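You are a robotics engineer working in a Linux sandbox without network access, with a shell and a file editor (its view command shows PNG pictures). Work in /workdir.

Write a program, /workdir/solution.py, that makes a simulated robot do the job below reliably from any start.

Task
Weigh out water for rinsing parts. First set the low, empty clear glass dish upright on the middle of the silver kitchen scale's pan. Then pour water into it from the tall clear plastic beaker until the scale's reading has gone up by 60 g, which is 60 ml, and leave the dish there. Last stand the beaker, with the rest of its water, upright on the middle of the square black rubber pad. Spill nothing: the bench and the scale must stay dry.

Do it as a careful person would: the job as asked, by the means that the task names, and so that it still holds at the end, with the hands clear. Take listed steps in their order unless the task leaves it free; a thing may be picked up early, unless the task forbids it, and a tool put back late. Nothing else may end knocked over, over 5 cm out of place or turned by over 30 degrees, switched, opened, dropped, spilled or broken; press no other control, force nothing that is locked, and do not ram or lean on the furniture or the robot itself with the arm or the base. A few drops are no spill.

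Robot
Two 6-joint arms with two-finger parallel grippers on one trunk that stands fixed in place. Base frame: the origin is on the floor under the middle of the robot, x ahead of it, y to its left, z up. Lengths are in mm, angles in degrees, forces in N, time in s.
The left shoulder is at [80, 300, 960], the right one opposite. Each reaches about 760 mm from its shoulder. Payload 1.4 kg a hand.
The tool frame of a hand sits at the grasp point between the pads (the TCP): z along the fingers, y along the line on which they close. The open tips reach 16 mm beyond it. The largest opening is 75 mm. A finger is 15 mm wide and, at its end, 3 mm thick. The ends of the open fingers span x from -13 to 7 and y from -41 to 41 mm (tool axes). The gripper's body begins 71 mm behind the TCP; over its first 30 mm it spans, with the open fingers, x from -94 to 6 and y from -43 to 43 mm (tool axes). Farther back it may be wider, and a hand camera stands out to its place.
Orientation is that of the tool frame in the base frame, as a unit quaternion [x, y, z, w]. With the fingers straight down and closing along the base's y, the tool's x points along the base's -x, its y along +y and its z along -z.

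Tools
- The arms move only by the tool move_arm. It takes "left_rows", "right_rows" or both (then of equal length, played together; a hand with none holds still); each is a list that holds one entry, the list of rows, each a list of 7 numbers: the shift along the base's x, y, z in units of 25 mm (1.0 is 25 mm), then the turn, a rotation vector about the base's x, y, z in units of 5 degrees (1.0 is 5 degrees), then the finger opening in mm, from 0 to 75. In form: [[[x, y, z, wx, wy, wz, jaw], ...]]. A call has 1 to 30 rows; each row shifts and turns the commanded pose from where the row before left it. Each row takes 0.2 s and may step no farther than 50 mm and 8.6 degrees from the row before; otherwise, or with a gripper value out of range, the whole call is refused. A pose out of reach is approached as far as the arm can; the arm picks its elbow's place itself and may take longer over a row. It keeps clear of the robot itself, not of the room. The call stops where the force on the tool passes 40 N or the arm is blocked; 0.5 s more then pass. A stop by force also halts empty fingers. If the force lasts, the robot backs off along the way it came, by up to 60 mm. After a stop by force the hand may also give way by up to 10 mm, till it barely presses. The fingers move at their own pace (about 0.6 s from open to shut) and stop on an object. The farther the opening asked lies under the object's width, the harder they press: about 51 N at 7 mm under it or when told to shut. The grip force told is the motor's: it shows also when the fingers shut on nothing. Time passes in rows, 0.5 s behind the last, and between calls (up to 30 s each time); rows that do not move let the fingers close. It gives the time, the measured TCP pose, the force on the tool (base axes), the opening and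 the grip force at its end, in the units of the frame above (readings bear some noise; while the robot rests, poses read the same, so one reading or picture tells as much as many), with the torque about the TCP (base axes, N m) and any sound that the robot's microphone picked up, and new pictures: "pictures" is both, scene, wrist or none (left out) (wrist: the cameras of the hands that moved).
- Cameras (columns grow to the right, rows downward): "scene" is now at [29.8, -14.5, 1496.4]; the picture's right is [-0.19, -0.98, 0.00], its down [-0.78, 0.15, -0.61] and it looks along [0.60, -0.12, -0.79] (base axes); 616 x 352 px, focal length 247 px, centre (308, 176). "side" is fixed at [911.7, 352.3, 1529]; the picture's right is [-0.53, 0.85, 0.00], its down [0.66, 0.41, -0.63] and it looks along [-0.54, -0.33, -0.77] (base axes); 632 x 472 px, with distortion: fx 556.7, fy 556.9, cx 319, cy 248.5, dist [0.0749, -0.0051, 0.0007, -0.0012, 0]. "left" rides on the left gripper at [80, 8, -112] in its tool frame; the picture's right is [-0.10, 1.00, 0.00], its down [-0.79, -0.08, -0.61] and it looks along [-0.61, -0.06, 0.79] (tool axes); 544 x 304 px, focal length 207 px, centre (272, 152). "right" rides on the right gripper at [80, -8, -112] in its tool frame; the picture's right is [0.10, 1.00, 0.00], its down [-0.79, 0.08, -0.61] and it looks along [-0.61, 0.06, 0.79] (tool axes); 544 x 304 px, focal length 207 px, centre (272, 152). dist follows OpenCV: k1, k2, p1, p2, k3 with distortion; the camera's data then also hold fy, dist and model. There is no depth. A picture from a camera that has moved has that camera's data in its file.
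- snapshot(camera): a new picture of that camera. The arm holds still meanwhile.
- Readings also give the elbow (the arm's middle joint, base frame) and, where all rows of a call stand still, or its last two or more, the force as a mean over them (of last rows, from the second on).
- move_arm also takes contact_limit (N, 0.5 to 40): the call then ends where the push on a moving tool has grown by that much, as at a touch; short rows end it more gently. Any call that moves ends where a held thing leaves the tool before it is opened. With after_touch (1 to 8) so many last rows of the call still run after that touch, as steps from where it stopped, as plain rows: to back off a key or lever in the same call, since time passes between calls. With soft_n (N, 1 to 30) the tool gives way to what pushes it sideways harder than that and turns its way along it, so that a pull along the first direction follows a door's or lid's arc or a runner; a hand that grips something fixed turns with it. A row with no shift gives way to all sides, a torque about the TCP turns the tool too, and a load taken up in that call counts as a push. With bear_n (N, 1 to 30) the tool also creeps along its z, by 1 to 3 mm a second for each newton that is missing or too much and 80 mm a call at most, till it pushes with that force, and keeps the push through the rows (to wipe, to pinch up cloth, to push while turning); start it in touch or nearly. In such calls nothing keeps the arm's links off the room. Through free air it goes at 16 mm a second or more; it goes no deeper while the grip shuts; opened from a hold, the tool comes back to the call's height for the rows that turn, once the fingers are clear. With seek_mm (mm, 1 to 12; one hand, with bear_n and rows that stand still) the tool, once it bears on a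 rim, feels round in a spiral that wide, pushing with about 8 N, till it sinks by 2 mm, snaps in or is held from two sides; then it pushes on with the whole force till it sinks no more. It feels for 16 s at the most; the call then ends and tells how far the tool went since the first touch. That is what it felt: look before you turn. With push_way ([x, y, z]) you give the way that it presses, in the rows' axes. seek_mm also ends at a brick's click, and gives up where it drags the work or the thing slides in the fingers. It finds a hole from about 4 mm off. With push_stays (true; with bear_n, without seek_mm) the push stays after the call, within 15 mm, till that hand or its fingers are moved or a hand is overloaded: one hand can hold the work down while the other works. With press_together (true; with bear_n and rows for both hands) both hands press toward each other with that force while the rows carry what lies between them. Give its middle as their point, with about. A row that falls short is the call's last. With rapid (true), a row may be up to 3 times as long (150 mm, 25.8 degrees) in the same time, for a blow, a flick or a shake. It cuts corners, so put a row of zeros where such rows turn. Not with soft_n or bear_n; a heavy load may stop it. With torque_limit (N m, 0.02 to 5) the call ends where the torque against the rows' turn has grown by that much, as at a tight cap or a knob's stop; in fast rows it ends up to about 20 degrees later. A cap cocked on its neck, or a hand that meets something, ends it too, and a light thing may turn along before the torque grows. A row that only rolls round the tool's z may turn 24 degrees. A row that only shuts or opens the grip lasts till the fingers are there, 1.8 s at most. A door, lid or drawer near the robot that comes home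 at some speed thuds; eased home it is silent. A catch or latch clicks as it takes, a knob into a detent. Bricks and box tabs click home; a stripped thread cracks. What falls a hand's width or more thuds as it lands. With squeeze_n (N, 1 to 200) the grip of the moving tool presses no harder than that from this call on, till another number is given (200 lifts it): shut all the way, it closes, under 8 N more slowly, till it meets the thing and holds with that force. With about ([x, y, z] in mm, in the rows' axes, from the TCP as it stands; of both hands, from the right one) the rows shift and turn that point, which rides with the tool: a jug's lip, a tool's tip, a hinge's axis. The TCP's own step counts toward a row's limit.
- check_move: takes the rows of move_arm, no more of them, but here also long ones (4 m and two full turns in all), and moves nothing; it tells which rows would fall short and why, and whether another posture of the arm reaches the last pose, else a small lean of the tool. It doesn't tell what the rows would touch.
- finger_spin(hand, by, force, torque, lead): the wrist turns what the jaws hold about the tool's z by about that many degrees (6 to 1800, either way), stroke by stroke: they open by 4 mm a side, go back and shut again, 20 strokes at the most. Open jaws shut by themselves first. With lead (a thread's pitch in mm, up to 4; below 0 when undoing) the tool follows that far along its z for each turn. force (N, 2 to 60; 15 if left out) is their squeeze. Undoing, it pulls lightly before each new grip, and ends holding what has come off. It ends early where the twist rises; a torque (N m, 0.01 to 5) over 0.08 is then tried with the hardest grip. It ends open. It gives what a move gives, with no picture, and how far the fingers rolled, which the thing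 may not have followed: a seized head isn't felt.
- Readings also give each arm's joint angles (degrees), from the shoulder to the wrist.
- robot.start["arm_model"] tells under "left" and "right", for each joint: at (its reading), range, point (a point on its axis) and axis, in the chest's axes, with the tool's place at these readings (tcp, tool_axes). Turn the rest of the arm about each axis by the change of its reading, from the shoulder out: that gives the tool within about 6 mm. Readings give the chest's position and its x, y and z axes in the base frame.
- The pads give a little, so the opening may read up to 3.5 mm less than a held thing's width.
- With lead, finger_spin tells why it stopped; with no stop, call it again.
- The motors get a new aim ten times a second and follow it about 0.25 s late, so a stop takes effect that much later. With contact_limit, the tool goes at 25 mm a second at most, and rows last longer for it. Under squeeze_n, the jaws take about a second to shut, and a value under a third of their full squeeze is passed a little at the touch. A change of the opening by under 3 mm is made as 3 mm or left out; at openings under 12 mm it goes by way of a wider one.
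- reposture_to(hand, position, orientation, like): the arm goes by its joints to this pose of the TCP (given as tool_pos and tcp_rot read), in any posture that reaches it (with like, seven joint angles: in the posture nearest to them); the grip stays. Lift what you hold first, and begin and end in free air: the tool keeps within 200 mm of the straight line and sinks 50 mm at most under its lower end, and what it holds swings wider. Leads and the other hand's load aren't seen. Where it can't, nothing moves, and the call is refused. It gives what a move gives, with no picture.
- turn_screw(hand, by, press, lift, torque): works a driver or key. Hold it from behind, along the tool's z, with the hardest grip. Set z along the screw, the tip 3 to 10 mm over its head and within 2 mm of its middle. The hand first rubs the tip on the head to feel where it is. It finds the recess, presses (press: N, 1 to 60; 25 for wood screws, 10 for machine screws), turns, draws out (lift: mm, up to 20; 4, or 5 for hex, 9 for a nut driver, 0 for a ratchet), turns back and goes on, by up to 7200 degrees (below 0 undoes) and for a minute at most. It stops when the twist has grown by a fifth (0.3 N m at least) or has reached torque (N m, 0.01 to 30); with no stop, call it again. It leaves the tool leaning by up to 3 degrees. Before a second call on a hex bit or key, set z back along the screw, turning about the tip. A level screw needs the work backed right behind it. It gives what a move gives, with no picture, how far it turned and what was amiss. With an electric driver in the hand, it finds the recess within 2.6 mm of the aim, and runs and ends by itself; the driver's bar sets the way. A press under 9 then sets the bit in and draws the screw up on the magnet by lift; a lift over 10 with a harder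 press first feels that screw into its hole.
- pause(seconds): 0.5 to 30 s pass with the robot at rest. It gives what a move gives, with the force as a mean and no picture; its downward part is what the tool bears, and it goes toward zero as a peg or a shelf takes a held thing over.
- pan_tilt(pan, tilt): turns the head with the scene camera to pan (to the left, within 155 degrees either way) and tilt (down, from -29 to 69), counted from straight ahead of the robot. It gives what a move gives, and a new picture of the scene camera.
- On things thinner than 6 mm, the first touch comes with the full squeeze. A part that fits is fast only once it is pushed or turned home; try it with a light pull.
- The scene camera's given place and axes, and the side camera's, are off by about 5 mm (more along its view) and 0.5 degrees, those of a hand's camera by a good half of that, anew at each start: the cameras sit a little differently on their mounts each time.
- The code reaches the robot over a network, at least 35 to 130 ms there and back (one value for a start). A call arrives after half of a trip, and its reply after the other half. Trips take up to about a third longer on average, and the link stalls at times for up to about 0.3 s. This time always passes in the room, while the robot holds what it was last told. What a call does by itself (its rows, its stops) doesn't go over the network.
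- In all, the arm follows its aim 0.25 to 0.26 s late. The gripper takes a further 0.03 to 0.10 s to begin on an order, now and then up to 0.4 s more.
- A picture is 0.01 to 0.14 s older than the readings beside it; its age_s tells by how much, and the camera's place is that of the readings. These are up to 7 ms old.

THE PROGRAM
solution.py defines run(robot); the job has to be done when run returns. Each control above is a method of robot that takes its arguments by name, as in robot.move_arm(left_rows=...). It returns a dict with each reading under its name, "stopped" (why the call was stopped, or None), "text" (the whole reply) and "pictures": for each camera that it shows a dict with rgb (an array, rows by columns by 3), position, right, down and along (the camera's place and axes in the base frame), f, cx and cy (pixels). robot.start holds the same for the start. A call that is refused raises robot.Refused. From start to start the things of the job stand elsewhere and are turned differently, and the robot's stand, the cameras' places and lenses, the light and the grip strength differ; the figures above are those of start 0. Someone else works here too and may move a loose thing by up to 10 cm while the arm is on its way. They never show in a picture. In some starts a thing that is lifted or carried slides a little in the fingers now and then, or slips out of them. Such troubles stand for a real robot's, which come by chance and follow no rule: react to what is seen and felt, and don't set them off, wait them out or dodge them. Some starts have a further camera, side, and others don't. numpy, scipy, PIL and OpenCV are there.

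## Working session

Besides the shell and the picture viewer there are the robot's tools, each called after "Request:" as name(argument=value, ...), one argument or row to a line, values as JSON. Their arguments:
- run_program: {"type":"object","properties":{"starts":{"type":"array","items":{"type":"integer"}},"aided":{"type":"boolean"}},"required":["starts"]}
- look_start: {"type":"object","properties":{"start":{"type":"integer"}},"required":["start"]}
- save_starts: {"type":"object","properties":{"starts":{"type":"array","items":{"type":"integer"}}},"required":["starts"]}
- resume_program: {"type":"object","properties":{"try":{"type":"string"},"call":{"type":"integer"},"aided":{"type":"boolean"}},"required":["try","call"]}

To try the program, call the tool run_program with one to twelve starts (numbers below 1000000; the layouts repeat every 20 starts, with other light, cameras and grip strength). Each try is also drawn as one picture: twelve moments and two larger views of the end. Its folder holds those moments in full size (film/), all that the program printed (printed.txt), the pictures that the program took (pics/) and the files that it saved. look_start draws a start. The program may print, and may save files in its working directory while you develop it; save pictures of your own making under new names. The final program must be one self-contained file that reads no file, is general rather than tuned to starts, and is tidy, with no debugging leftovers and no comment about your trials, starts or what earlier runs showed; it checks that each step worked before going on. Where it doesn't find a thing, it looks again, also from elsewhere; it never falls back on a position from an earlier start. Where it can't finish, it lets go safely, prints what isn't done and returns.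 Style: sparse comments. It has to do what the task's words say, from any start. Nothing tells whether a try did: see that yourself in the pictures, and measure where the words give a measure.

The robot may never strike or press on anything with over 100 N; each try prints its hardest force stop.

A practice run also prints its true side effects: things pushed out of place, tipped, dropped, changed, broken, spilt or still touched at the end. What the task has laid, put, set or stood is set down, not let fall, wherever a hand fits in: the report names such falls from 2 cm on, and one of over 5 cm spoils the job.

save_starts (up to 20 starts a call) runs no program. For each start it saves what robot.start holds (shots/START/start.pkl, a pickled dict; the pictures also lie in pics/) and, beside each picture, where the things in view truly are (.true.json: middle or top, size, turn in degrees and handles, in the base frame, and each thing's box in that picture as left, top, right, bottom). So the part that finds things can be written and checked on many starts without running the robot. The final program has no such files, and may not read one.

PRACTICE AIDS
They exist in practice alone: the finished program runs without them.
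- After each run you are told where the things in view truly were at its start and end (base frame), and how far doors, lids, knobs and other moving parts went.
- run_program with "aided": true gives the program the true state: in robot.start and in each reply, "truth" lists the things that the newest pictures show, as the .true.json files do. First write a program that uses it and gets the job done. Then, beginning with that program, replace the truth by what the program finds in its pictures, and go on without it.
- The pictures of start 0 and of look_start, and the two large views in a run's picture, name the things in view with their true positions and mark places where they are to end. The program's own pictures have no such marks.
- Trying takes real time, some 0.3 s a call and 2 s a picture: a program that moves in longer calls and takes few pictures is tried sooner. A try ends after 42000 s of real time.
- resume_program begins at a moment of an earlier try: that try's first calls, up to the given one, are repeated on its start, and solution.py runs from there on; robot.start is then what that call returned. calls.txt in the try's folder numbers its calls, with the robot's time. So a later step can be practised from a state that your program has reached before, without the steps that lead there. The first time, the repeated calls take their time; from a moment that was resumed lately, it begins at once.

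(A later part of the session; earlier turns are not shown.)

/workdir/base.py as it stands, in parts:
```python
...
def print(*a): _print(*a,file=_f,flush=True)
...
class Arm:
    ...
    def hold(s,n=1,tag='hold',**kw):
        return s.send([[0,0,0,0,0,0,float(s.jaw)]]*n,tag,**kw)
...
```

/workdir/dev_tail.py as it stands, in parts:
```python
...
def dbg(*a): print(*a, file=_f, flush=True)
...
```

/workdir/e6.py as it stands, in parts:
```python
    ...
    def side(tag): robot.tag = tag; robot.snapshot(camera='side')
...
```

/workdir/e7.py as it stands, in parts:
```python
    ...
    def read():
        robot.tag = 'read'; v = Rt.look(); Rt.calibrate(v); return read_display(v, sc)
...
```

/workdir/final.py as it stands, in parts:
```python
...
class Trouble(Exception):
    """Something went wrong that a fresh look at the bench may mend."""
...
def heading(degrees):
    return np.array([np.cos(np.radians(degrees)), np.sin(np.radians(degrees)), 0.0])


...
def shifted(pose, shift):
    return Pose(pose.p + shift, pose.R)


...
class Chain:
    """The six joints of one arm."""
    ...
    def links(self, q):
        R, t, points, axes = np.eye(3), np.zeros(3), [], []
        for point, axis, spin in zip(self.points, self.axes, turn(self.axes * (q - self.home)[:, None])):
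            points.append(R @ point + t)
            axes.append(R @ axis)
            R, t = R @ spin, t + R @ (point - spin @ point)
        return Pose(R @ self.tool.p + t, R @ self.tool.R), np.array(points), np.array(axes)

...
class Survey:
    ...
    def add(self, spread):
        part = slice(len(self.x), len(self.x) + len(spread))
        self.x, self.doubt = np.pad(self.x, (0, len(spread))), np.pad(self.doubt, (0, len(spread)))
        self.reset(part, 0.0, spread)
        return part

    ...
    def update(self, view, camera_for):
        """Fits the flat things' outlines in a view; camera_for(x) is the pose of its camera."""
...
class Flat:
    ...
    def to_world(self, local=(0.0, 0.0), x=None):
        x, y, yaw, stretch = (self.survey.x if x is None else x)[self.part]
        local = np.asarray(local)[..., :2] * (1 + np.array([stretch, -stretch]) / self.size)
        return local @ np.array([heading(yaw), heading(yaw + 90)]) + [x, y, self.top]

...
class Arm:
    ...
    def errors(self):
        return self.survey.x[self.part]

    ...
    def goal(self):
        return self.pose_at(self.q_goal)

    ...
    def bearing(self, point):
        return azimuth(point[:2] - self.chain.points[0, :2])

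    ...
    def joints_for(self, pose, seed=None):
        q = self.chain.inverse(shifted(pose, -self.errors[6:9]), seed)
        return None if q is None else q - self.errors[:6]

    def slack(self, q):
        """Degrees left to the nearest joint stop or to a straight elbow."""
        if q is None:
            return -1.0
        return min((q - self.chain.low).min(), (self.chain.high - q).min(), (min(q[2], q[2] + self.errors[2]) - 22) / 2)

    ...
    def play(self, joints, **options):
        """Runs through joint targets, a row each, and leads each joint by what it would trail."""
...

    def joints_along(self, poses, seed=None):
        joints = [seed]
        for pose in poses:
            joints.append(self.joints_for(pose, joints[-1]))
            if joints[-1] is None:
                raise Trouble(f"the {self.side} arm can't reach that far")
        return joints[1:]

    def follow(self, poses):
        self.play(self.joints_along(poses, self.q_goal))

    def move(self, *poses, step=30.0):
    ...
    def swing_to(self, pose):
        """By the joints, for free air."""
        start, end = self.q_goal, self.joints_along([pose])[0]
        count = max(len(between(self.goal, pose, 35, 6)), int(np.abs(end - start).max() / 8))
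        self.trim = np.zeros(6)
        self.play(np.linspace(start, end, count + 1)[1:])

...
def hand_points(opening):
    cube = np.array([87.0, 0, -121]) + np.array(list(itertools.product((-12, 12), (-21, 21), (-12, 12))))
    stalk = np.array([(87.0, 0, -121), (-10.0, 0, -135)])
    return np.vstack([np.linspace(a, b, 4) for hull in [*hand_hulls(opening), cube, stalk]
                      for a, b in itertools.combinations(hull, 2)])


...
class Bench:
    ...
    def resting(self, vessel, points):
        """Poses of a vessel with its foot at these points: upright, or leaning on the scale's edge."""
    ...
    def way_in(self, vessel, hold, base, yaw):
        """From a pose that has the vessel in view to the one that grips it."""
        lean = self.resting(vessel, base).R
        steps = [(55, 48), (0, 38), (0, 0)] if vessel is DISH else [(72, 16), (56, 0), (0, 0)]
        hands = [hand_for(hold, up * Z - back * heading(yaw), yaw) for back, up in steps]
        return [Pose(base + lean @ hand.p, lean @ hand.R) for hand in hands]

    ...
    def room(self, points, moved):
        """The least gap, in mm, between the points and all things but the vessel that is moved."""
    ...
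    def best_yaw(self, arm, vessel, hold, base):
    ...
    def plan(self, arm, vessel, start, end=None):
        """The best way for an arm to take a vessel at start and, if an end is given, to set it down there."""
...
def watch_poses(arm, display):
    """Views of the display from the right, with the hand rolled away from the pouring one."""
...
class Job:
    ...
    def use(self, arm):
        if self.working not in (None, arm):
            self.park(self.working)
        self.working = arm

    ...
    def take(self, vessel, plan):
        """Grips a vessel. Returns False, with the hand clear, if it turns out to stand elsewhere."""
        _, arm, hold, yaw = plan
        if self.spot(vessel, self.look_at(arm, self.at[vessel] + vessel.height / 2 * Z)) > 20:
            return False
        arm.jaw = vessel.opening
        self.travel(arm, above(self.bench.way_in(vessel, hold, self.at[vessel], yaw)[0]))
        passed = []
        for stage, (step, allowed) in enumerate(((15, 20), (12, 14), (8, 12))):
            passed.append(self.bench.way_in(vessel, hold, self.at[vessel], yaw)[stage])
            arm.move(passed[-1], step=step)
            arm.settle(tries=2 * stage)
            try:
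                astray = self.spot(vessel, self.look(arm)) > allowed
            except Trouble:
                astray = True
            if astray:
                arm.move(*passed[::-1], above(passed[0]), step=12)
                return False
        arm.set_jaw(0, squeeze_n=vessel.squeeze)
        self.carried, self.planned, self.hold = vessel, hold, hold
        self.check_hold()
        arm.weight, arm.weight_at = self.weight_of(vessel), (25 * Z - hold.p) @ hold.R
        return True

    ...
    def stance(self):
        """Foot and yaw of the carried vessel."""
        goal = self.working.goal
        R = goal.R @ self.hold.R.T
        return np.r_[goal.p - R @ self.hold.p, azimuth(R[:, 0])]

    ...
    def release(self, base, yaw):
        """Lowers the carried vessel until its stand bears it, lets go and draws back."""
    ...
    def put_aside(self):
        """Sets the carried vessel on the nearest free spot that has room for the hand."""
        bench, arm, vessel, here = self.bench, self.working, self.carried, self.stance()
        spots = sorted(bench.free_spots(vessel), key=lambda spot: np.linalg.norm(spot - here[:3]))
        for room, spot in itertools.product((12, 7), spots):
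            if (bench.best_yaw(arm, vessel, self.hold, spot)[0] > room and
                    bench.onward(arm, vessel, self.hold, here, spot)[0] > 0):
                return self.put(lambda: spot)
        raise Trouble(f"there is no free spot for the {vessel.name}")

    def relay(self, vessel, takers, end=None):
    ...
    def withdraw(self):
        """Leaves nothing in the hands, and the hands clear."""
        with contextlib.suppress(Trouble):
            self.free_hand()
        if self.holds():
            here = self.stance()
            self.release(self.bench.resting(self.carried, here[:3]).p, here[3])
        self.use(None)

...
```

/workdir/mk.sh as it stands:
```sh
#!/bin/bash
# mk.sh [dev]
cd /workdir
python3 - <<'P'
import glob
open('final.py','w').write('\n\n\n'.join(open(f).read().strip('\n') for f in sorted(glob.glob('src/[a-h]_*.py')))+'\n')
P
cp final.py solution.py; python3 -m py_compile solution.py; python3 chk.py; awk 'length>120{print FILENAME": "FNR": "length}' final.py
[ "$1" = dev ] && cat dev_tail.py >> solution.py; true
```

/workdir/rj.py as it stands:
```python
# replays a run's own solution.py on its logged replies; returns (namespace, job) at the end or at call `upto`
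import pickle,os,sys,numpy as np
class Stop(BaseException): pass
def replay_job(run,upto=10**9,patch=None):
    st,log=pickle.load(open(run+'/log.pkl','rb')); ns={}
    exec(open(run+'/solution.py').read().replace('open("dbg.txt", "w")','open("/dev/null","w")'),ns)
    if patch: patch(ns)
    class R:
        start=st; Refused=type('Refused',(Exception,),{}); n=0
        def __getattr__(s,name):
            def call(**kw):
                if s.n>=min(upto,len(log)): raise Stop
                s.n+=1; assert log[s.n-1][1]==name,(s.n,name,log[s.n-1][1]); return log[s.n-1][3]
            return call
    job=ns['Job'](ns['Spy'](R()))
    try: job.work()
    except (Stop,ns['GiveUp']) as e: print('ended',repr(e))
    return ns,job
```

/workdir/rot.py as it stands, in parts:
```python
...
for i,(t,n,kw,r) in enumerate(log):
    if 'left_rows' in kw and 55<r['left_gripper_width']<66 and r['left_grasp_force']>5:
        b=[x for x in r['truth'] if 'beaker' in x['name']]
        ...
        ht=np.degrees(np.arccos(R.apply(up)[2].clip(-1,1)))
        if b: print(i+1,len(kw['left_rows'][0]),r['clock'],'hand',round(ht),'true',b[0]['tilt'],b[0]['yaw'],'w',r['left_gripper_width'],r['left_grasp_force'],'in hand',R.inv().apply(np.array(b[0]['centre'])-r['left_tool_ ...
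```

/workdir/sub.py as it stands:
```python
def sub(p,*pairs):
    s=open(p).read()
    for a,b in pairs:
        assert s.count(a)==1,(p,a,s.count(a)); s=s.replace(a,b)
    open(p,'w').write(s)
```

Request:
run_program(
  starts=[215,208],
  aided=true,
)

```text
start 215: the program ran to its end; ended at 276 s after 214 calls; force stops 0; side effects: none; picture: runs/025_start215/film.png
truly, at the start (base frame, mm): glass rinsing dish middle [673.0, -46.0, 790.0], turned -68.0 degrees; kitchen scale pan top [638.0, 130.0, 778.0], turned -90.0 degrees; plastic water beaker middle [536.0, -179.0, 808.0], turned -106.0 degrees; black rubber pad middle [510.0, -50.0, 760.0], turned 180.0 degrees; kitchen scale tare button middle [534.0, 75.0, 779.0], slid to -0.0 (shut 0.0, open 2.0); salmon soldering mat middle [525.0, -398.0, 761.0], turned 180.0 degrees; black memory chip middle [502.0, -454.0, 763.0], turned -149.0 degrees; square processor chip middle [480.0, -475.0, 763.0], turned -172.0 degrees
truly, at the end (base frame, mm): glass rinsing dish middle [633.0, 132.0, 808.0], turned -82.0 degrees; kitchen scale pan top [638.0, 130.0, 778.0], turned -90.0 degrees; plastic water beaker middle [510.0, -52.0, 809.0], turned -98.0 degrees; black rubber pad middle [510.0, -50.0, 760.0], turned 180.0 degrees; kitchen scale tare button middle [534.0, 75.0, 779.0], slid to -0.0 (shut 0.0, open 2.0); kitchen scale middle [620.0, 130.0, 769.0], turned -90.0 degrees; square processor chip middle [480.0, -475.0, 763.0], turned -172.0 degrees; black memory chip middle [502.0, -454.0, 763.0], turned -149.0 degrees; salmon soldering mat middle [525.0, -398.0, 761.0], turned 180.0 degrees; blue repaired board middle [550.0, -460.0, 764.0], turned -168.0 degrees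; cut shield lid middle [590.0, -450.0, 763.0], turned -103.0 degrees; yellow oil bottle cap middle [584.0, -618.0, 828.0], turned 180.0 degrees; red precision screwdriver middle [697.0, -425.0, 819.0], turned 180.0 degrees; blue precision screwdriver middle [697.0, -453.0, 819.0], turned 180.0 degrees; yellow precision screwdriver middle [697.0, -481.0, 819.0], turned 180.0 degrees; yellow oil bottle middle [584.0, -618.0, 786.0], turned 180.0 degrees
truly, parts that move: kitchen scale tare button slides from 0 (shut) to 2 (open) mm: -0 at the start, -0 to -0 on the way, -0 at the end; soldering heat knob turns from 0 (shut) to 90 (open) degrees: 0 at the start, 0 to 0 on the way, 0 at the end; top bench drawer slides from 0 (shut) to 340 (open) mm: 0 at the start, 0 to 0 on the way, 0 at the end; desk fan speed dial turns from 0 (shut) to 120 (open) degrees: 0 at the start, 0 to 0 on the way, 0 at the end; shallow bench drawer slides from 0 (shut) to 340 (open) mm: 0 at the start, 0 to 0 on the way, 0 at the end; desk fan vanes turns from 0 (shut) to 180 (open) degrees: -0 at the start, -0 to -0 on the way, -0 at the end; middle bench drawer slides from 0 (shut) to 340 (open) mm: 0 at the start, 0 to 0 on the way, 0 at the end
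Looking again, since no arm can bring the dish to its place.
Done: the reading went up by 62 g.

start 208: the program ran to its end; ended at 303 s after 227 calls; force stops 0; side effects: none; picture: runs/025_start208/film.png
truly, at the start (base frame, mm): glass rinsing dish middle [686.0, -64.0, 790.0], turned -82.0 degrees; kitchen scale pan top [638.0, 130.0, 778.0], turned -90.0 degrees; plastic water beaker middle [484.0, -195.0, 808.0], turned -97.0 degrees; black rubber pad middle [510.0, -50.0, 760.0], turned 180.0 degrees; steel parts dish middle [590.0, 370.0, 781.0], turned 180.0 degrees; kitchen scale tare button middle [534.0, 75.0, 779.0], slid to -0.0 (shut 0.0, open 2.0); kitchen scale middle [620.0, 130.0, 769.0], turned -90.0 degrees
truly, at the end (base frame, mm): glass rinsing dish middle [635.0, 128.0, 808.0], turned -94.0 degrees; kitchen scale pan top [638.0, 130.0, 778.0], turned -90.0 degrees; plastic water beaker middle [509.0, -50.0, 809.0], turned -85.0 degrees; black rubber pad middle [510.0, -50.0, 760.0], turned 180.0 degrees; kitchen scale tare button middle [534.0, 75.0, 779.0], slid to -0.0 (shut 0.0, open 2.0); kitchen scale middle [620.0, 130.0, 769.0], turned -90.0 degrees; square processor chip middle [480.0, -475.0, 763.0], turned -172.0 degrees; salmon soldering mat middle [525.0, -398.0, 761.0], turned 180.0 degrees; blue repaired board middle [550.0, -460.0, 764.0], turned -168.0 degrees; cut shield lid middle [590.0, -450.0, 763.0], turned -103.0 degrees; yellow oil bottle cap middle [584.0, -618.0, 828.0], turned 180.0 degrees; red precision screwdriver middle [697.0, -425.0, 819.0], turned 180.0 degrees; blue precision screwdriver middle [697.0, -453.0, 819.0], turned 180.0 degrees; yellow precision screwdriver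 middle [697.0, -481.0, 819.0], turned 180.0 degrees; yellow oil bottle middle [584.0, -618.0, 786.0], turned 180.0 degrees; small shield plate middle [549.0, -624.0, 760.0], turned 180.0 degrees
truly, parts that move: kitchen scale tare button slides from 0 (shut) to 2 (open) mm: -0 at the start, -0 to -0 on the way, -0 at the end; soldering heat knob turns from 0 (shut) to 90 (open) degrees: 0 at the start, 0 to 0 on the way, 0 at the end; top bench drawer slides from 0 (shut) to 340 (open) mm: 0 at the start, 0 to 0 on the way, 0 at the end; desk fan speed dial turns from 0 (shut) to 120 (open) degrees: 0 at the start, 0 to 0 on the way, 0 at the end; desk fan vanes turns from 0 (shut) to 180 (open) degrees: -0 at the start, -0 to -0 on the way, -0 at the end; shallow bench drawer slides from 0 (shut) to 340 (open) mm: 0 at the start, 0 to 0 on the way, 0 at the end; middle bench drawer slides from 0 (shut) to 340 (open) mm: 0 at the start, 0 to 0 on the way, 0 at the end
Looking again, since the left arm can't reach that far.
Looking again, since the left arm can't reach that far.
Done: the reading went up by 61 g.
```

```bash
cd /workdir && for r in 025_start215 025_start208; do echo == $r; grep -v '^   !' runs/$r/dbg.txt | cut -c1-170 | head -42; done
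```

```text
== 025_start215
beaker 14 sure 0.70 [ 526.5 -184.5  760. ] err [-2.5 -1.1 -0.5] tilt 0
dish 16 sure 0.77 [663.  -50.5 760. ] err [-2.8 -0.3  0. ] tilt 0
take dish left 13.4 [ 0.  43.5 52. ] 56 0
dish 19 spot 0.69 [665.5 -49.3 760. ] err [-1.3  1.2  0. ] tilt 0
dish 22 spot 0.74 [671.8 -51.9 760. ] err [ 4.2 -0.8  0. ] tilt 0
dish 24 spot 0.50 [ 795.8 -151.4  760. ] err [ 128.2 -100.3    0. ] tilt 0
TROUBLE 25 no arm can bring the dish to its place
beaker 36 sure 0.71 [ 527.5 -183.5  760. ] err [-3.   0.1 -0.5] tilt 0
dish 38 sure 0.75 [663.5 -49.  760. ] err [-4.1 -0.4  0. ] tilt 0
take dish left 13.4 [ 0.  43.5 52. ] 56 0
dish 41 spot 0.68 [665.6 -47.6 760. ] err [-2.1  1.1  0. ] tilt 0
dish 44 spot 0.72 [670.8 -49.3 760. ] err [ 2.9 -0.4  0. ] tilt 0
dish 48 spot 0.72 [666.1 -48.9 760. ] err [-2.6  0.6  0. ] tilt 0
dish 54 spot 0.66 [664.2 -52.  760. ] err [-3.6 -2.4  0. ] tilt 0
dish 56 held 0.68 0 [-2.  42.5 54. ] w 6.0 off [-1.1 -3.   3.9] [666.8 -50.7 761.6] err [-0.5 -1.6  1.6] tilt 0
dish 58 held 0.65 0 [-4.  44.5 56. ] w 6.0 off [-0.7 -2.   0.5] [669.2 -51.6 793.9] err [ 2.5 -3.4  0.9] tilt 1
dish 60 held 0.62 0 [-2.  44.5 55. ] w 6.0 off [-2.3  0.1 -2.2] [646.4  38.8 794.8] err [ 2.4 -2.   0.8] tilt 1
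dish 62 held 0.71 0 [-4.  43.5 54. ] w 6.0 off [-1.8  0.3 -3. ] [634.6 124.6 794.2] err [ 4.6 -2.2  0.2] tilt 0
dish 65 held 0.69 0 [-4.  42.5 53. ] w 6.0 off [-1.   0.9  0. ] [634.3 125.5 791.4] err [ 5.3 -0.2  0.4] tilt 1
dish 72 spot 0.68 [629.8 124.7 778. ] err [ 0. -1.  0.] tilt 0
OFF BY dish [-5.  1.  0.]
take beaker left 14.0 [ 0.  0. 53.] 62 -46
beaker 74 spot 0.59 [ 529.9 -184.2  760. ] err [-3.   1.1 -0.5] tilt 0
beaker 77 spot 0.59 [ 529.5 -182.5  760. ] err [-3.5  2.6 -0.5] tilt 0
beaker 79 spot 0.60 [ 529.6 -182.4  760. ] err [-3.5  2.6 -0.5] tilt 0
beaker 82 spot 0.73 [ 530.7 -183.3  760. ] err [-2.5  1.6 -0.5] tilt 0
beaker 84 held 0.57 0 [-2. -1. 52.] w 61.8 off [ 0.4 -0.2 -0.1] [ 532.3 -183.3  760.6] err [-0.9  1.6  0.1] tilt 1
beaker 87 held 0.53 0 [-2. -2. 53.] w 61.8 off [ 0.1  0.7 -0.9] [ 533.1 -181.5  793.9] err [-1.2  0.3  0.4] tilt 0
beaker 89 held 0.53 0 [-2.  1. 52.] w 61.8 off [ 0.7  1.4 -0.4] [496.5 -92.1 796.6] err [-0.8  0.6  0.1] tilt 0
beaker 91 held 0.54 0 [-2.  0. 51.] w 61.8 off [0.1 0.9 1.1] [464.3   1.9 798.1] err [0.1 1.6 0.6] tilt 0
beaker 93 held 0.44 0 [-4.  0. 50.] w 61.8 off [1.  1.4 2.4] [467.8  93.6 799.7] err [2.5 0.3 1.2] tilt 1
beaker 95 held 0.52 0 [ 2. -1. 51.] w 61.8 off [-1.2  1.5  0.7] [459.4 190.  796.1] err [-2.9  3.8 -0.4] tilt 1
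beaker 97 held 0.44 0 [-2.  1. 49.] w 61.8 off [-0.1  1.4  3.4] [560.5 200.6 801.6] err [0.3 0.4 0.1] tilt 1
beaker 100 held 0.45 0 [-4.  0. 51.] w 61.8 off [0.6 0.1 0.3] [653.3 219.5 794.3] err [ 2.1 -0.7 -1.2] tilt 0
beaker 104 held 0.47 0 [-2. -3. 53.] w 61.8 off [-3.6 -0.1 -9.4] [644.7 210.  810.2] err [ 2.4  0.9 -1.3] tilt 28
dish 104 spot 0.47 [630.9 122.5 778. ] err [ 0.5 -3.5  0. ] tilt 0
WEIGH 0 volume 185
WEIGH 0 volume 141
beaker 120 held 0.40 0 [ 0. -3. 53.] w 61.8 off [-1.3 -1.1 -3.9] [642.5 195.5 827.3] err [1.1 1.6 0.8] tilt 47
dish 120 spot 0.54 [629.9 124.4 778. ] err [-0.5 -1.5  0. ] tilt 0
WEIGH 6 volume 100
beaker 137 held 0.50 0 [-2. -2. 52.] w 61.8 off [1.3 0.3 1.1] [647.3 192.3 831.8] err [ 1.8 -0.5  0.3] tilt 58
== 025_start208
beaker 14 sure 0.73 [ 478.5 -196.5  760. ] err [-4.   0.9 -0.5] tilt 0
dish 16 sure 0.78 [681. -68. 760.] err [-3.5 -1.6  0. ] tilt 0
take dish left 11.8 [ 0.  43.5 52. ] 61 -13
dish 19 spot 0.65 [684.3 -64.  760. ] err [-0.   2.4  0. ] tilt 0
dish 22 spot 0.59 [692.8 -69.9 760. ] err [ 8.  -3.1  0. ] tilt 0
TROUBLE 22 the left arm can't reach that far
beaker 34 sure 0.72 [ 481.  -196.5  760. ] err [-1.6  2.8 -0.5] tilt 0
dish 36 sure 0.77 [682. -68. 760.] err [-3.1 -0.3  0. ] tilt 0
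take dish left 10.6 [ 0.  43.5 52. ] 61 -13
dish 39 spot 0.66 [683.8 -64.7 760. ] err [-1.6  3.2  0. ] tilt 0
dish 42 spot 0.59 [693.3 -71.1 760. ] err [ 7.9 -3.3  0. ] tilt 0
TROUBLE 42 the left arm can't reach that far
beaker 54 sure 0.72 [ 480.5 -197.5  760. ] err [-2.9  1.4 -0.5] tilt 0
dish 56 sure 0.77 [683.5 -68.5 760. ] err [-2.  -0.8  0. ] tilt 0
take dish left 10.0 [ 0.  43.5 52. ] 61 -13
dish 59 spot 0.65 [685.5 -65.  760. ] err [0.  2.7 0. ] tilt 0
dish 62 spot 0.58 [684.1 -65.  760. ] err [-1.5  2.7  0. ] tilt 0
dish 65 spot 0.66 [684.1 -65.5 760. ] err [-1.5  2.2  0. ] tilt 0
dish 71 spot 0.56 [684.6 -70.  760. ] err [-1.  -2.3  0. ] tilt 0
dish 73 held 0.63 0 [ 4.  40.5 54. ] w 7.2 off [-0.8 -3.2  1.3] [679.9 -64.9 759.3] err [ 1.3 -0.1 -0.7] tilt 0
dish 76 held 0.70 0 [ 0.  43.5 52. ] w 7.2 off [0.8 0.3 6.1] [684.8 -65.3 804.2] err [ 4.3 -3.5  2.2] tilt 1
dish 78 held 0.64 0 [ 6.  39.5 54. ] w 7.2 off [-0.9  3.2 -1.6] [653.5  40.8 792.3] err [ 0.8  1.6 -1.7] tilt 1
dish 80 held 0.62 0 [ 6.  39.5 53. ] w 7.2 off [-0.8  2.5 -0.3] [636.7 128.8 796.8] err [ 0.6  0.9 -0.2] tilt 1
dish 84 held 0.61 0 [ 4.  39.5 54. ] w 7.2 off [-0.1 -1.1  0.8] [640.1 124.4 789.8] err [ 2.6 -0.1 -1.2] tilt 0
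dish 91 spot 0.65 [636.5 123.  778. ] err [ 1.5 -0.5  0. ] tilt 0
OFF BY dish [-1.5 -2.5  0. ]
take beaker left 14.0 [ 0.  0. 53.] 62 -50
beaker 93 spot 0.58 [ 483.5 -197.   760. ] err [-0.4  2.4 -0.5] tilt 0
beaker 96 spot 0.52 [ 484.  -199.3  760. ] err [ 0.1 -0.1 -0.5] tilt 0
beaker 100 spot 0.45 [ 482.8 -199.1  760. ] err [-0.9 -0.1 -0.5] tilt 0
beaker 102 spot 0.59 [ 483.6 -200.   760. ] err [ 0.1 -1.1 -0.5] tilt 0
beaker 104 held 0.44 0 [ 0. -1. 53.] w 61.2 off [ 0.1 -1.3  0.6] [ 483.9 -199.3  759.8] err [-0.6 -0.5 -0.7] tilt 0
beaker 106 held 0.41 0 [-2.  0. 56.] w 61.2 off [-0.3 -0.8 -2.6] [ 484. -201.  790.] err [ 1.5 -3.1 -0.5] tilt 1
beaker 108 held 0.46 0 [ 0.  2. 52.] w 61.2 off [-0.1  1.2 -1.9] [471.6 -96.5 798.1] err [1.2 0.  0.6] tilt 0
beaker 110 held 0.52 0 [-2.  1. 50.] w 61.2 off [-1.7  0.8 -2.3] [466.6   1.9 795.9] err [ 1.1 -0.6  1.4] tilt 0
beaker 112 held 0.47 0 [-2.  2. 50.] w 61.2 off [ 1.1 -0.   0.6] [468.   93.1 796.8] err [ 1.4 -0.5  0.3] tilt 1
beaker 114 held 0.45 0 [ 2.  0. 50.] w 61.2 off [-1.  -0.3 -0.5] [463.7 189.7 795.9] err [-1.9  1.3  0.4] tilt 1
beaker 116 held 0.38 0 [-2.  0. 49.] w 61.2 off [ 0.5 -0.2  2.1] [565.8 200.7 799.3] err [1.3 0.2 0.8] tilt 1
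beaker 119 held 0.40 0 [ 0.  0. 52.] w 61.2 off [0.7 0.  0.9] [655.4 219.9 794. ] err [-0.1  1.4 -2.5] tilt 0
beaker 123 held 0.43 0 [ 0. -3. 53.] w 61.2 off [-4.1  1.6 -9.1] [651.4 208.7 810.9] err [ 2.7  1.6 -0.6] tilt 29
dish 123 spot 0.42 [635.2 119.7 778. ] err [ 0.5 -4.5  0. ] tilt 0
WEIGH 0 volume 185
```

```bash
cd /workdir && cat > e8.py <<'E'
import pickle,numpy as np
exec(open('final.py').read())
st,log=pickle.load(open('runs/025_start215/log.pkl','rb'))
c=Chain(st,'left'); print(c.points,c.low,c.high)
for e in (0,5,10,13,16,20,22,26,30,33,36,40,44,48,55):
    q=np.array([0,45,e,30,90,0.]); _,p,_=c.links(q); print(e, round(np.linalg.norm(p[5]-p[0]),1), round(np.linalg.norm(p[3]-p[0]),1),end=' | ')
E
python e8.py; echo; cat pv.py; python pv.py runs/025_start215 2 1.0 19 22 24 48
```

```text
[[  60.   300.1  919.2]
 [  75.3  287.2  960.1]
 [ 108.7  259.  1220.4]
 [ 297.7   99.8 1271.1]
 [ 328.1   74.1 1197.3]
 [ 298.1   99.7 1161.9]] [-148.  -88.    2.  -88.    2. -118.] [173. 118. 175.  88. 178. 118.]
0 646.9 557.1 | 5 645.8 558.9 | 10 643.5 559.6 | 13 641.6 559.6 | 16 639.2 559.1 | 20 635.3 557.9 | 22 633.1 557.1 | 26 628.0 554.9 | 30 622.2 552.0 | 33 617.4 549.5 | 36 612.1 546.5 | 40 604.4 542.0 | 44 596.0 536.8 | 48 586.9 531.0 | 55 569.2 519.3 | 
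# pv.py run ncols scale tag[:i] ... -> v/a.png
import sys,pickle,cv2,numpy as np
st,log=pickle.load(open(sys.argv[1]+'/log.pkl','rb')); nc=int(sys.argv[2]); sc=float(sys.argv[3]); ims=[]
pics=[(i+1,t,n,p) for i,(t,_,_,r) in enumerate(log) for n,p in r.get('pictures',{}).items()]
for a in sys.argv[4:]:
    crop=None
    if '@' in a: a,c=a.split('@'); crop=list(map(int,c.split(',')))
    for i,t,n,p in pics:
        if a==t or a==str(i):
            im=cv2.cvtColor(p['rgb'],cv2.COLOR_RGB2BGR); k=sc
            if n in('left','right'): im=im[::-1,::-1]
            if crop: im=im[crop[1]:crop[3],crop[0]:crop[2]]; k=sc*544/im.shape[1]
            im=cv2.resize(im,None,fx=k,fy=k,interpolation=cv2.INTER_CUBIC); cv2.putText(im,f'{i} {t} {n}',(5,15),0,0.5,(0,255,255),1); ims.append(im)
h=max(i.shape[0] for i in ims); w=max(i.shape[1] for i in ims)
ims=[np.pad(i,((0,h-i.shape[0]),(0,w-i.shape[1]),(0,0))) for i in ims]
while len(ims)%nc: ims.append(ims[0]*0)
cv2.imwrite('v/a.png',np.vstack([np.hstack(ims[i:i+nc]) for i in range(0,len(ims),nc)]))
```

View /workdir/v/a.png

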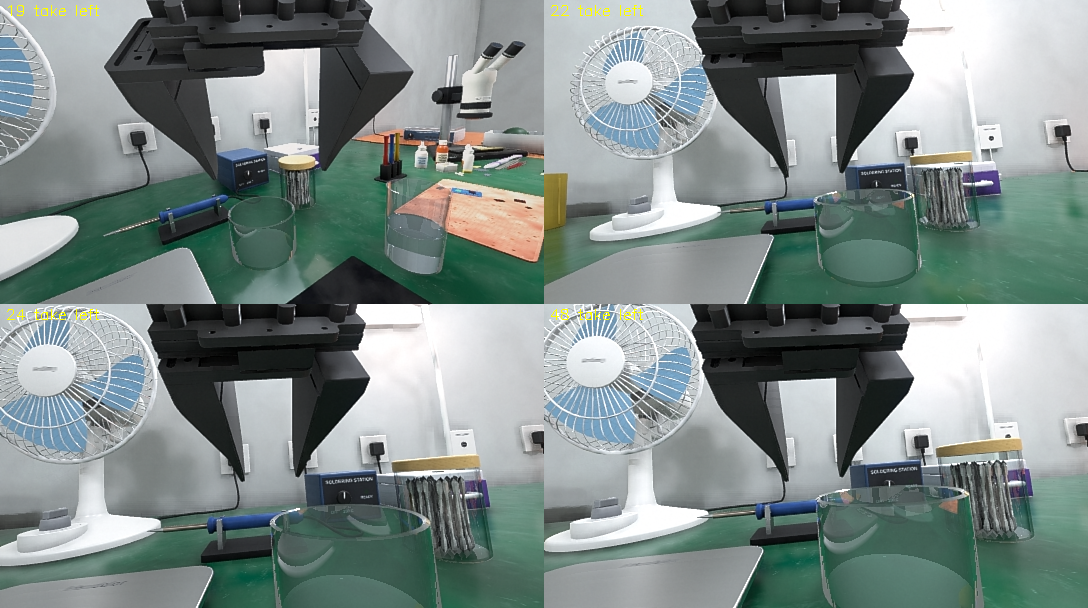

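```bash
cd /workdir && cat > e9.py <<'E'
import pickle,numpy as np
from rj import *
np.set_printoptions(precision=1,suppress=True,linewidth=200)
run='runs/025_start215'
st,log=pickle.load(open(run+'/log.pkl','rb'))
for i in (21,22,23,24,43,44,45,46,47,48):
    t,n,kw,r=log[i-1]; print(i,n,len(kw.get('left_rows',[[]])[0]),r.get('clock'),r.get('left_tool_pos'),r.get('left_joint angles'),r.get('left_ft_force'))
for upto in (22,24,44,48):
    ns,job=replay_job(run,upto); a=job.left
    print(upto,'err',a.errors,'goal',a.goal.p,'q_goal',a.q_goal,'q',a.q, 'scale',job.survey.x[job.bench.scale.part])
E
python e9.py 2>&1 | grep -v ended
```

```text
21 move_arm 5 38.5 [616.6, -0.3, 859.7] [34.4, 55.7, 0.0, 64.9, 9.0, 119.4, 23.1] [-6.3, 3.5, 1.9]
22 snapshot 0 None None None None
23 move_arm 6 40.9 [676.6, -0.9, 850.4] [31.1, 78.2, 0.0, 22.8, 27.8, 116.6, 20.5] [-5.3, 2.9, 1.3]
24 snapshot 0 None None None None
43 move_arm 5 86.5 [616.5, 0.3, 861.1] [34.4, 55.5, 0.0, 65.0, 9.1, 119.5, 23.4] [-9.1, 5.7, 1.0]
44 snapshot 0 None None None None
45 move_arm 6 89.1 [677.3, -1.9, 853.9] [31.2, 76.2, 0.0, 26.6, 25.1, 117.0, 21.0] [7.7, -6.0, 0.4]
46 move_arm 1 89.8 [676.7, 0.1, 853.0] [31.1, 76.6, 0.0, 25.6, 26.2, 117.0, 21.0] [2.0, -2.3, 0.7]
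47 move_arm 1 90.6 [677.6, 0.7, 848.3] [30.9, 75.4, 0.0, 29.4, 23.1, 116.6, 20.6] [5.8, -4.2, -0.6]
48 snapshot 0 None None None None
22 err [ 0.5 -0.3  0.4 -0.1 -1.2 -1.9 -2.3 -0.5  0.   2.2 -0.9  0.1  0.2 -0.1  0. ] goal [671.9  -8.4 850. ] q_goal [ 31.1  77.7  24.1  26.4 116.7  20.7] q [ 34.4  55.7  64.9   9.  119.4  23.1] scale [614.5 125.   -0.3  -0. ]
24 err [ 0.5 -0.3  0.4 -0.1 -1.2 -1.9 -2.3 -0.5  0.   2.2 -0.9  0.1  0.2 -0.1  0. ] goal [591.1  -5.6 925. ] q_goal [ 35.5  47.2  65.2  17.3 120.2  23.8] q [ 31.1  78.2  22.8  27.8 116.6  20.5] scale [614.5 125.   -0.3  -0. ]
Looking again, since no arm can bring the dish to its place.
44 err [ 0.3 -0.2  0.2  0.  -1.3 -2.1 -3.  -1.2 -0.2  2.3 -0.9 -0.   0.1 -0.1  0. ] goal [670.9  -5.8 850. ] q_goal [ 31.1  75.8  28.   24.5 116.8  20.8] q [ 34.4  55.5  65.    9.1 119.5  23.4] scale [614.9 125.3  -0.4  -0. ]
Looking again, since no arm can bring the dish to its place.
48 err [ 0.3  0.5 -0.7  0.3 -1.3 -2.1 -3.6 -0.5  0.4  2.5 -0.9 -0.2  0.1 -0.2  0. ] goal [666.1  -5.4 812. ] q_goal [ 31.3  75.   38.   15.3 117.   21. ] q [ 30.9  75.4  29.4  23.1 116.6  20.6] scale [615.7 124.6  -0.4  -0. ]
```

```bash
cd /workdir && for f in c8.py c9.py; do echo "# $f"; cat $f; done; ls shots | tr '\n' ' '; ls runs | grep -c . ; ls runs/*/log.pkl | wc -l; cat sm.py
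```

```text
# c8.py
# merit of the beaker's ways on the state of logged runs
import sys,time,pickle,numpy as np,final as F
np.set_printoptions(precision=0,suppress=True,linewidth=200)
for run in sys.argv[1:]:
    st,log=pickle.load(open(run+'/log.pkl','rb')); C=pickle.load(open('cache/looks_'+run.split('/')[1]+'.pkl','rb'))
    class R: start=st
    job=F.Job(R); b=job.bench
    L=[L for L in C if L['tag']=='inspect'][0]
    scene=[r for t,n,k,r in log[:L['n']] if n=='pan_tilt'][-1]; view=F.View(scene['pictures']['scene'],True)
    for f in(b.scale,b.pad,b.mat): f.search(view)
    job.survey.x=L['x'].copy(); h=L['x'][job.head]; view.camera=F.Pose(view.camera.p+h[:3],F.turn(h[3:])@view.camera.R)
    b.at.update({F.DISH:L['at']['dish'],F.BEAKER:L['at']['beaker']}); first=[l for l in C if l['tag']=='take'][0]
    b.at[F.DISH]=first['at']['dish']; b.map_clutter(view); b.at[F.DISH]=L['at']['dish']
    arm=job.left; plan=b.plan(arm,F.BEAKER,b.at[F.BEAKER])
    if not plan: b.at[F.BEAKER]=b.pan+[-15,-145,-18]; plan=b.plan(arm,F.BEAKER,b.at[F.BEAKER])
    hold=plan.hold; dish=b.at[F.DISH]
    yaw=max(arm.bearing(dish)-np.arange(10,31,5),key=lambda yaw:arm.least_slack([F.pour_pose(hold,dish,yaw,t) for t in(0,50,85)]))
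    foot=F.pour_pose(hold,dish,yaw,0).p-F.turn(F.Z*yaw)@hold.p
    m,stops=b.way(arm,F.BEAKER,hold,np.r_[b.at[F.BEAKER],plan.yaw],np.r_[foot,yaw])
    poses=[F.hand_for(hold,s[:3],s[3]) for s in stops]
    m2,s2=b.onward(arm,F.BEAKER,hold,np.r_[foot,yaw],b.pad.to_world())
    job.working,job.carried,job.hold=arm,F.BEAKER,hold; job.stance=lambda:np.r_[foot,yaw]; got=[]; job.put=lambda w:got.append(w())
    t=time.time(); job.put_aside()
    print(run[-8:],'pan',b.pan,round(m,1),'slack',[round(arm.least_slack([p])) for p in poses],stops[1:].ravel(),'back',round(m2,1),s2[0,2],'aside',got[0],round(time.time()-t,1))
    import cv2
    im=F.sample(view.rgb,view.project(F.bench_grid(F.BENCH)))[...,::-1].astype(np.uint8).copy(); im[b.clutter_gap==0]=im[b.clutter_gap==0]*0.6+[0,0,100]
    im=cv2.resize(im,None,fx=3,fy=3); px=lambda p:(int((p[1]-F.GRID_Y[0])/4*3),int((p[0]-F.GRID_X[0])/4*3))
    t=L['truth']['steel parts dish']; cv2.circle(im,px(t['centre']),56,(0,255,255),1); cv2.circle(im,px(got[0]),23,(255,255,0),1)
    for s in b.free_spots(F.BEAKER): cv2.circle(im,px(s),2,(255,255,255),-1)
    for p,q in zip(stops,stops[1:]): cv2.line(im,px(p),px(q),(255,0,255),1)
    cv2.imwrite('v/a.png',im[::-1,::-1])
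# c9.py
import rj,sys,numpy as np
np.set_printoptions(precision=1,suppress=True,linewidth=200)
ns,job=rj.replay_job(sys.argv[1],int(sys.argv[2]))
b=job.bench; arm=job.working; v=job.carried or ns['DISH']; end=b.place_for(v); print(job.hold.p,arm.errors)
for sw in (0,8,-8,18,-18,30,-30):
    yaw=arm.bearing(end)+sw; poses=b.way_in(v,job.hold,end,yaw); poses=[ns['above'](poses[0]),*poses]; pts=ns['hand_points'](v.opening)
    print(sw,[round(b.room(p.p+pts@p.R.T,v),1) for p in poses],[round(arm.least_slack([p]),1) for p in poses])
print(job.stance(), b.best_yaw(arm,v,job.hold,end), b.onward(arm,v,job.hold,job.stance(),end), end)
0 1 10 11 12 13 14 15 16 17 18 19 2 3 4 5 6 7 8 9 106
94
# sm.py runs... : short summary of dbg.txt
import sys,re,numpy as np
for run in sys.argv[1:]:
    L=open(run+'/dbg.txt').read().split('\n'); out=[]; last={}; mins={}; pul=[]; errs=[]; bad=0
    for l in L:
        m=re.match(r'(dish|beaker) (\d+) held ([\d.-]+) ([\d.-]+) \[(.*?)\]',l)
        e=re.search(r'err \[(.*?)\] tilt (\S+)',l); e=np.array(e[1].split(),float) if e else None
        if m:
            z=float(m[5].split()[2]); mins['held']=min(mins.get('held',9),float(m[3]))
            if m[1] in last and abs(z-last[m[1]])>7: out.append(f'SLIDE {m[1]}@{m[2]} {last[m[1]]:.0f}>{z:.0f}')
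            last[m[1]]=z
            if e is not None and (abs(e[2])>6 or np.abs(e[:2]).max()>10): out.append(f'HELDERR@{m[2]} {e}')
        m=re.match(r'(dish|beaker) (\d+) (spot|sure|guess) ([\d.-]+)',l)
        if m:
            mins[m[3]]=min(mins.get(m[3],9),float(m[4]))
            if 'None' in l: out.append(f'NONE {m[1]} {m[3]}@{m[2]} {m[4]}')
            if e is not None and np.abs(e[:2]).max()>11: out.append(f'ERR {m[1]} {m[3]}@{m[2]} {e}')
        if l.startswith('take'): w=l.split(); out.append(f'take {w[1]} {w[2][0]} {w[3]}'); last.pop(w[1],0)
        if l.startswith('WEIGH'): pul.append(l.split()[1])
        if l.startswith(('TROUBLE','aside','POURED','OFF BY','UNDONE','shows')) or (l.startswith('   !') and 'left the tool' not in l) or 'Error' in l or 'GiveUp:' in l: out.append(re.sub(r'\s+',' ',re.sub('stopped in row.*?: |; the commanded.*','',l))[:110])
        if l.startswith('  look') and ' False ' in l: bad+=1
    print('==',run[5:],'|','; '.join(out),'| pulses',' '.join(pul),'| min',mins)
```

```bash
cd /workdir && cat > e10.py <<'E'
import pickle,glob,numpy as np,re
for run in sorted(glob.glob('runs/02[0135]_*'),key=lambda r:int(r.split('start')[1])%20):
    st,log=pickle.load(open(run+'/log.pkl','rb')); m={}
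    for i,(t,n,kw,r) in enumerate(log):
        if n=='move_arm':
            for s in('left','right'):
                if s+'_rows' in kw:
                    k=s[0]+':'+(t.split()[0] if t else 'carry'); m[k]=min(m.get(k,999),r[s+'_joint angles'][3])
    d=open(run+'/dbg.txt').read()
    print(int(run.split('start')[1])%20,run[5:],' '.join(f'{k[:6]}={v:.0f}' for k,v in m.items() if v<42),'|',[' '.join(x) for x in re.findall(r'take dish (\w)\w+ (\S+) \[.*?\] (\d+)',d)])
E
python e10.py
```

```text
0 023_start140 l:carr=35 l:surv=40 l:take=33 | ['l 13.6 56']
0 020_start120 l:carr=40 l:surv=36 l:take=35 | ['l 14.0 56', 'l 12.8 61']
0 021_start120 r:carr=34 l:surv=33 l:take=38 | ['l 14.0 56', 'r 13.8 56', 'r 14.0 61']
1 020_start121 l:surv=38 l:take=32 | ['l 14.0 50', 'l 14.0 50', 'l 14.0 50', 'l 14.0 50']
1 023_start141 l:take=38 | ['l 14.0 50', 'l 13.8 50', 'l 11.8 56']
1 021_start121 l:carr=38 l:take=35 | ['l 14.0 50', 'l 13.6 56', 'l 8.7 56', 'l 14.0 50']
2 020_start122 r:carr=29 l:surv=34 r:surv=41 | ['r 13.8 56']
2 023_start142 r:carr=35 l:surv=40 | ['r 13.3 56']
3 020_start123 l:take=30 | ['l 13.4 56']
3 023_start143 r:surv=39 l:take=35 | ['l 13.4 56']
4 023_start144 l:carr=30 l:surv=34 l:take=18 | ['l 13.8 61', 'r 12.3 50', 'l 13.8 61', 'r 14.0 50']
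4 020_start124  | ['r 14.0 50']
5 020_start125 l:carr=37 l:surv=36 r:surv=32 l:take=32 l:insp=38 | ['l 13.4 61']
5 023_start145 l:carr=34 r:carr=22 l:surv=29 r:surv=32 l:take=36 l:insp=34 | ['l 13.4 61', 'l 13.7 56', 'r 7.5 61']
6 020_start126 l:insp=42 | ['l 13.6 61']
6 023_start146  | ['l 13.6 61']
7 020_start127 l:carr=39 l:surv=40 r:surv=41 l:take=28 | ['l 13.6 50']
7 023_start147 l:carr=35 l:surv=34 r:surv=33 l:take=41 l:insp=42 | ['l 13.6 50']
8 020_start128 l:carr=29 l:surv=31 l:take=17 l:insp=41 | ['l 10.3 61']
8 025_start208 l:carr=33 l:take=34 l:insp=40 | ['l 11.8 61', 'l 10.6 61', 'l 10.0 61']
9 020_start129 l:carr=41 l:take=28 l:insp=41 | ['l 13.4 56']
10 021_start130 l:surv=37 r:surv=40 | ['r 14.0 56']
11 021_start131 r:surv=31 l:insp=38 | ['l 14.0 50']
12 021_start132 l:surv=36 r:surv=40 l:take=41 | ['l 13.3 61']
13 021_start133 r:carr=40 l:surv=34 r:surv=41 | ['r 14.0 56']
13 023_start133 r:carr=40 l:surv=34 r:surv=42 l:insp=33 l:take=41 | ['r 14.0 56']
14 021_start134 l:take=34 l:insp=39 | ['l 14.0 50']
15 021_start135 l:carr=31 l:take=24 l:insp=40 | ['l 13.2 56']
15 025_start215 l:carr=32 l:take=23 l:insp=37 | ['l 13.4 56', 'l 13.4 56']
16 021_start136 r:carr=41 r:surv=41 l:insp=36 | ['r 13.1 61']
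17 021_start137 l:carr=38 r:carr=38 l:surv=31 r:surv=34 r:take=30 l:take=38 l:insp=35 | ['r 14.0 56', 'l 12.8 61']
18 021_start138 r:surv=35 | ['l 14.0 50']
19 023_start139  | ['l 14.0 50']
19 021_start139 l:surv=38 l:take=32 | ['l 14.0 50']
```

```bash
cd /workdir && grep -n "def slack\|def joints_along" src/*.py && cat > p1.py <<'E'
from sub import sub
import glob
arm=[f for f in glob.glob('src/*.py') if 'def slack' in open(f).read()][0]
sub(arm,
('''        """Degrees left to the nearest joint stop or to a straight elbow."""''',
 '''        """Degrees left to the nearest joint stop. Those to a straight elbow count less, as they give little reach."""'''),
('''(min(q[2], q[2] + self.errors[2]) - 22) / 2)''','''(self.bend(q) - 14) / 4)'''),
('''    def slack(self, q):''','''    def bend(self, q):
        return min(q[2], q[2] + self.errors[2])

    def slack(self, q):'''),
('''    def joints_along(self, poses, seed=None):
        joints = [seed]
        for pose in poses:
            joints.append(self.joints_for(pose, joints[-1]))
            if joints[-1] is None:
                raise Trouble(f"the {self.side} arm can't reach that far")
        return joints[1:]

    def follow(self, poses):
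        self.play(self.joints_along(poses, self.q_goal))
''','''    def joints_near(self, pose, seed=None):
        """Joints for a pose, which is drawn in a little where it would stretch the elbow."""
        for short in range(13):
            q = self.joints_for(shifted(pose, -short * heading(self.bearing(pose.p))), seed)
            if q is not None and self.bend(q) > 26:
                return q
        raise Trouble(f"the {self.side} arm can't reach that far")

    def follow(self, poses):
        joints = [self.q_goal]
        for pose in poses:
            joints.append(self.joints_near(pose, joints[-1]))
        self.play(joints[1:])
'''),
('''self.joints_along([pose])[0]''','''self.joints_near(pose)'''))
sub('src/h_job.py',
('''        passed = []
''','''        from_above, passed = self.at[vessel], []
'''),
('''            if astray:
''','''            if astray:
                self.at[vessel] = from_above
'''),
('''        """Sets the carried vessel on the nearest free spot that has room for the hand."""''',
 '''        """Sets the carried vessel on the nearest free spot that has room for the hand, or else straight down."""'''),
('''        raise Trouble(f"there is no free spot for the {vessel.name}")
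''','''        self.put_straight_down()

    def put_straight_down(self):
        here = self.stance()
        self.release(self.bench.resting(self.carried, here[:3]).p, here[3])
'''),
('''            here = self.stance()
            self.release(self.bench.resting(self.carried, here[:3]).p, here[3])
        self.use(None)''','''            self.put_straight_down()
        self.use(None)'''))
E
python p1.py && ./mk.sh dev && cat > e11.py <<'E'
# plans on the surveyed state of logged runs, old and new
import sys,time,glob,pickle,numpy as np,importlib.util,rj,io,contextlib
import final as F
seen=set()
for run in sorted(glob.glob('runs/02[0135]_*'),key=lambda r:int(r.split('start')[1])%20):
    k=int(run.split('start')[1])%20
    if k in seen: continue
    seen.add(k)
    st,log=pickle.load(open(run+'/log.pkl','rb')); n=[i for i,l in enumerate(log) if l[0].startswith('take')][0]
    class R:
        start=st; n=0
        def __getattr__(s,name):
            def call(**kw):
                while log[s.n][1]!=name or (name=='snapshot' and kw['camera']!=log[s.n][2]['camera']): s.n+=1
                s.n+=1; return log[s.n-1][3]
            return call
    with contextlib.redirect_stdout(io.StringIO()): ns,old=rj.replay_job(run,n)
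    job=F.Job(R()); b=job.bench; job.survey.x=old.survey.x.copy()
    for f,g in zip(job.survey.flats,old.survey.flats): f.found=g.found
    b.front,b.clutter_gap=old.bench.front,old.bench.clutter_gap
    b.at.update({F.DISH:old.at[ns['DISH']],F.BEAKER:old.at[ns['BEAKER']]})
    t=time.time(); out=[]
    for arm in(job.left,job.right):
        p=b.plan(arm,F.DISH,b.at[F.DISH],b.pan)
        if not p: out.append(arm.side[0]+' -'); continue
        pts=F.hand_points(36); P=b.way_in(F.DISH,p.hold,b.at[F.DISH],p.yaw); _,ye=b.best_yaw(arm,F.DISH,p.hold,b.pan); Q=b.way_in(F.DISH,p.hold,b.pan,ye)
        el=lambda P:min(arm.bend(arm.joints_for(x)) for x in P); ro=lambda P:min(b.room(x.p+pts@x.R.T,F.DISH) for x in P)
        out.append(f"{arm.side[0]} m{p.merit:.1f} pitch{np.degrees(np.arccos(-p.hold.R[2,2])):.0f} sw{p.yaw-arm.bearing(b.at[F.DISH]):.0f}/{ye-arm.bearing(b.pan):.0f} el{el(P):.0f}/{el(Q):.0f} room{ro(P):.0f}/{ro(Q):.0f}")
    t=time.time()-t; b.at[F.DISH]=b.pan; p=b.plan(job.left,F.BEAKER,b.at[F.BEAKER])
    print(k,' | '.join(out),f'| {t:.0f}s | beaker',p and round(p.merit,1),len(F.watch_poses(job.right,b.scale.to_world(F.DISPLAY))),flush=True)
E
python e11.py
```

```text
src/c_arm.py:83:    def slack(self, q):
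src/c_arm.py:157:    def joints_along(self, poses, seed=None):
undefined set() attrs set()
unused [] []
0 l m13.8 pitch61 sw8/0 el46/86 room18/16 | r m14.0 pitch61 sw0/0 el83/47 room18/16 | 1s | beaker 14.0 3
1 l m14.0 pitch50 sw0/0 el60/97 room18/28 | r m14.0 pitch56 sw0/0 el79/48 room17/29 | 0s | beaker 13.8 3
2 l - | r m13.6 pitch56 sw0/18 el71/42 room31/29 | 0s | beaker None 3
3 l m13.4 pitch56 sw30/0 el43/89 room17/29 | r m12.7 pitch61 sw0/18 el69/40 room18/16 | 1s | beaker 14.0 3
4 l m13.1 pitch61 sw8/0 el40/101 room18/16 | r m14.0 pitch50 sw0/0 el71/50 room22/34 | 0s | beaker 13.8 3
5 l m13.2 pitch61 sw30/0 el42/91 room18/16 | r - | 1s | beaker 14.0 3
6 l m13.6 pitch61 sw18/0 el49/92 room18/16 | r m11.2 pitch61 sw-8/-18 el83/37 room16/16 | 1s | beaker 14.0 3
7 l m13.4 pitch56 sw30/0 el50/91 room27/29 | r - | 1s | beaker 14.0 3
8 l m9.5 pitch61 sw18/0 el34/92 room11/16 | r m9.9 pitch61 sw18/-18 el52/34 room15/16 | 1s | beaker 14.0 3
9 l m13.4 pitch61 sw30/0 el49/91 room15/16 | r - | 1s | beaker 14.0 3
10 l - | r m14.0 pitch56 sw0/0 el74/44 room28/29 | 1s | beaker 7.4 3
11 l m14.0 pitch50 sw0/0 el61/91 room23/25 | r m14.0 pitch56 sw0/0 el85/44 room17/29 | 0s | beaker 14.0 3
12 l m13.3 pitch61 sw18/0 el43/94 room15/16 | r - | 1s | beaker 14.0 3
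13 l - | r m13.8 pitch56 sw0/8 el71/44 room26/29 | 0s | beaker None 3
14 l m14.0 pitch50 sw0/0 el75/103 room26/26 | r m13.8 pitch61 sw0/8 el101/42 room18/16 | 0s | beaker 14.0 3
15 l m13.4 pitch61 sw30/0 el49/93 room18/16 | r m13.5 pitch61 sw0/18 el74/42 room18/16 | 1s | beaker 14.0 3
16 l - | r m10.4 pitch61 sw-18/18 el84/35 room18/16 | 1s | beaker 14.0 3
17 l - | r - | 1s | beaker 14.0 3
18 l m14.0 pitch50 sw0/0 el67/94 room17/25 | r m13.1 pitch56 sw0/0 el83/40 room17/29 | 0s | beaker 14.0 3
19 l m14.0 pitch50 sw0/0 el51/96 room17/23 | r m13.6 pitch50 sw0/18 el68/42 room16/34 | 0s | beaker 14.0 3
```

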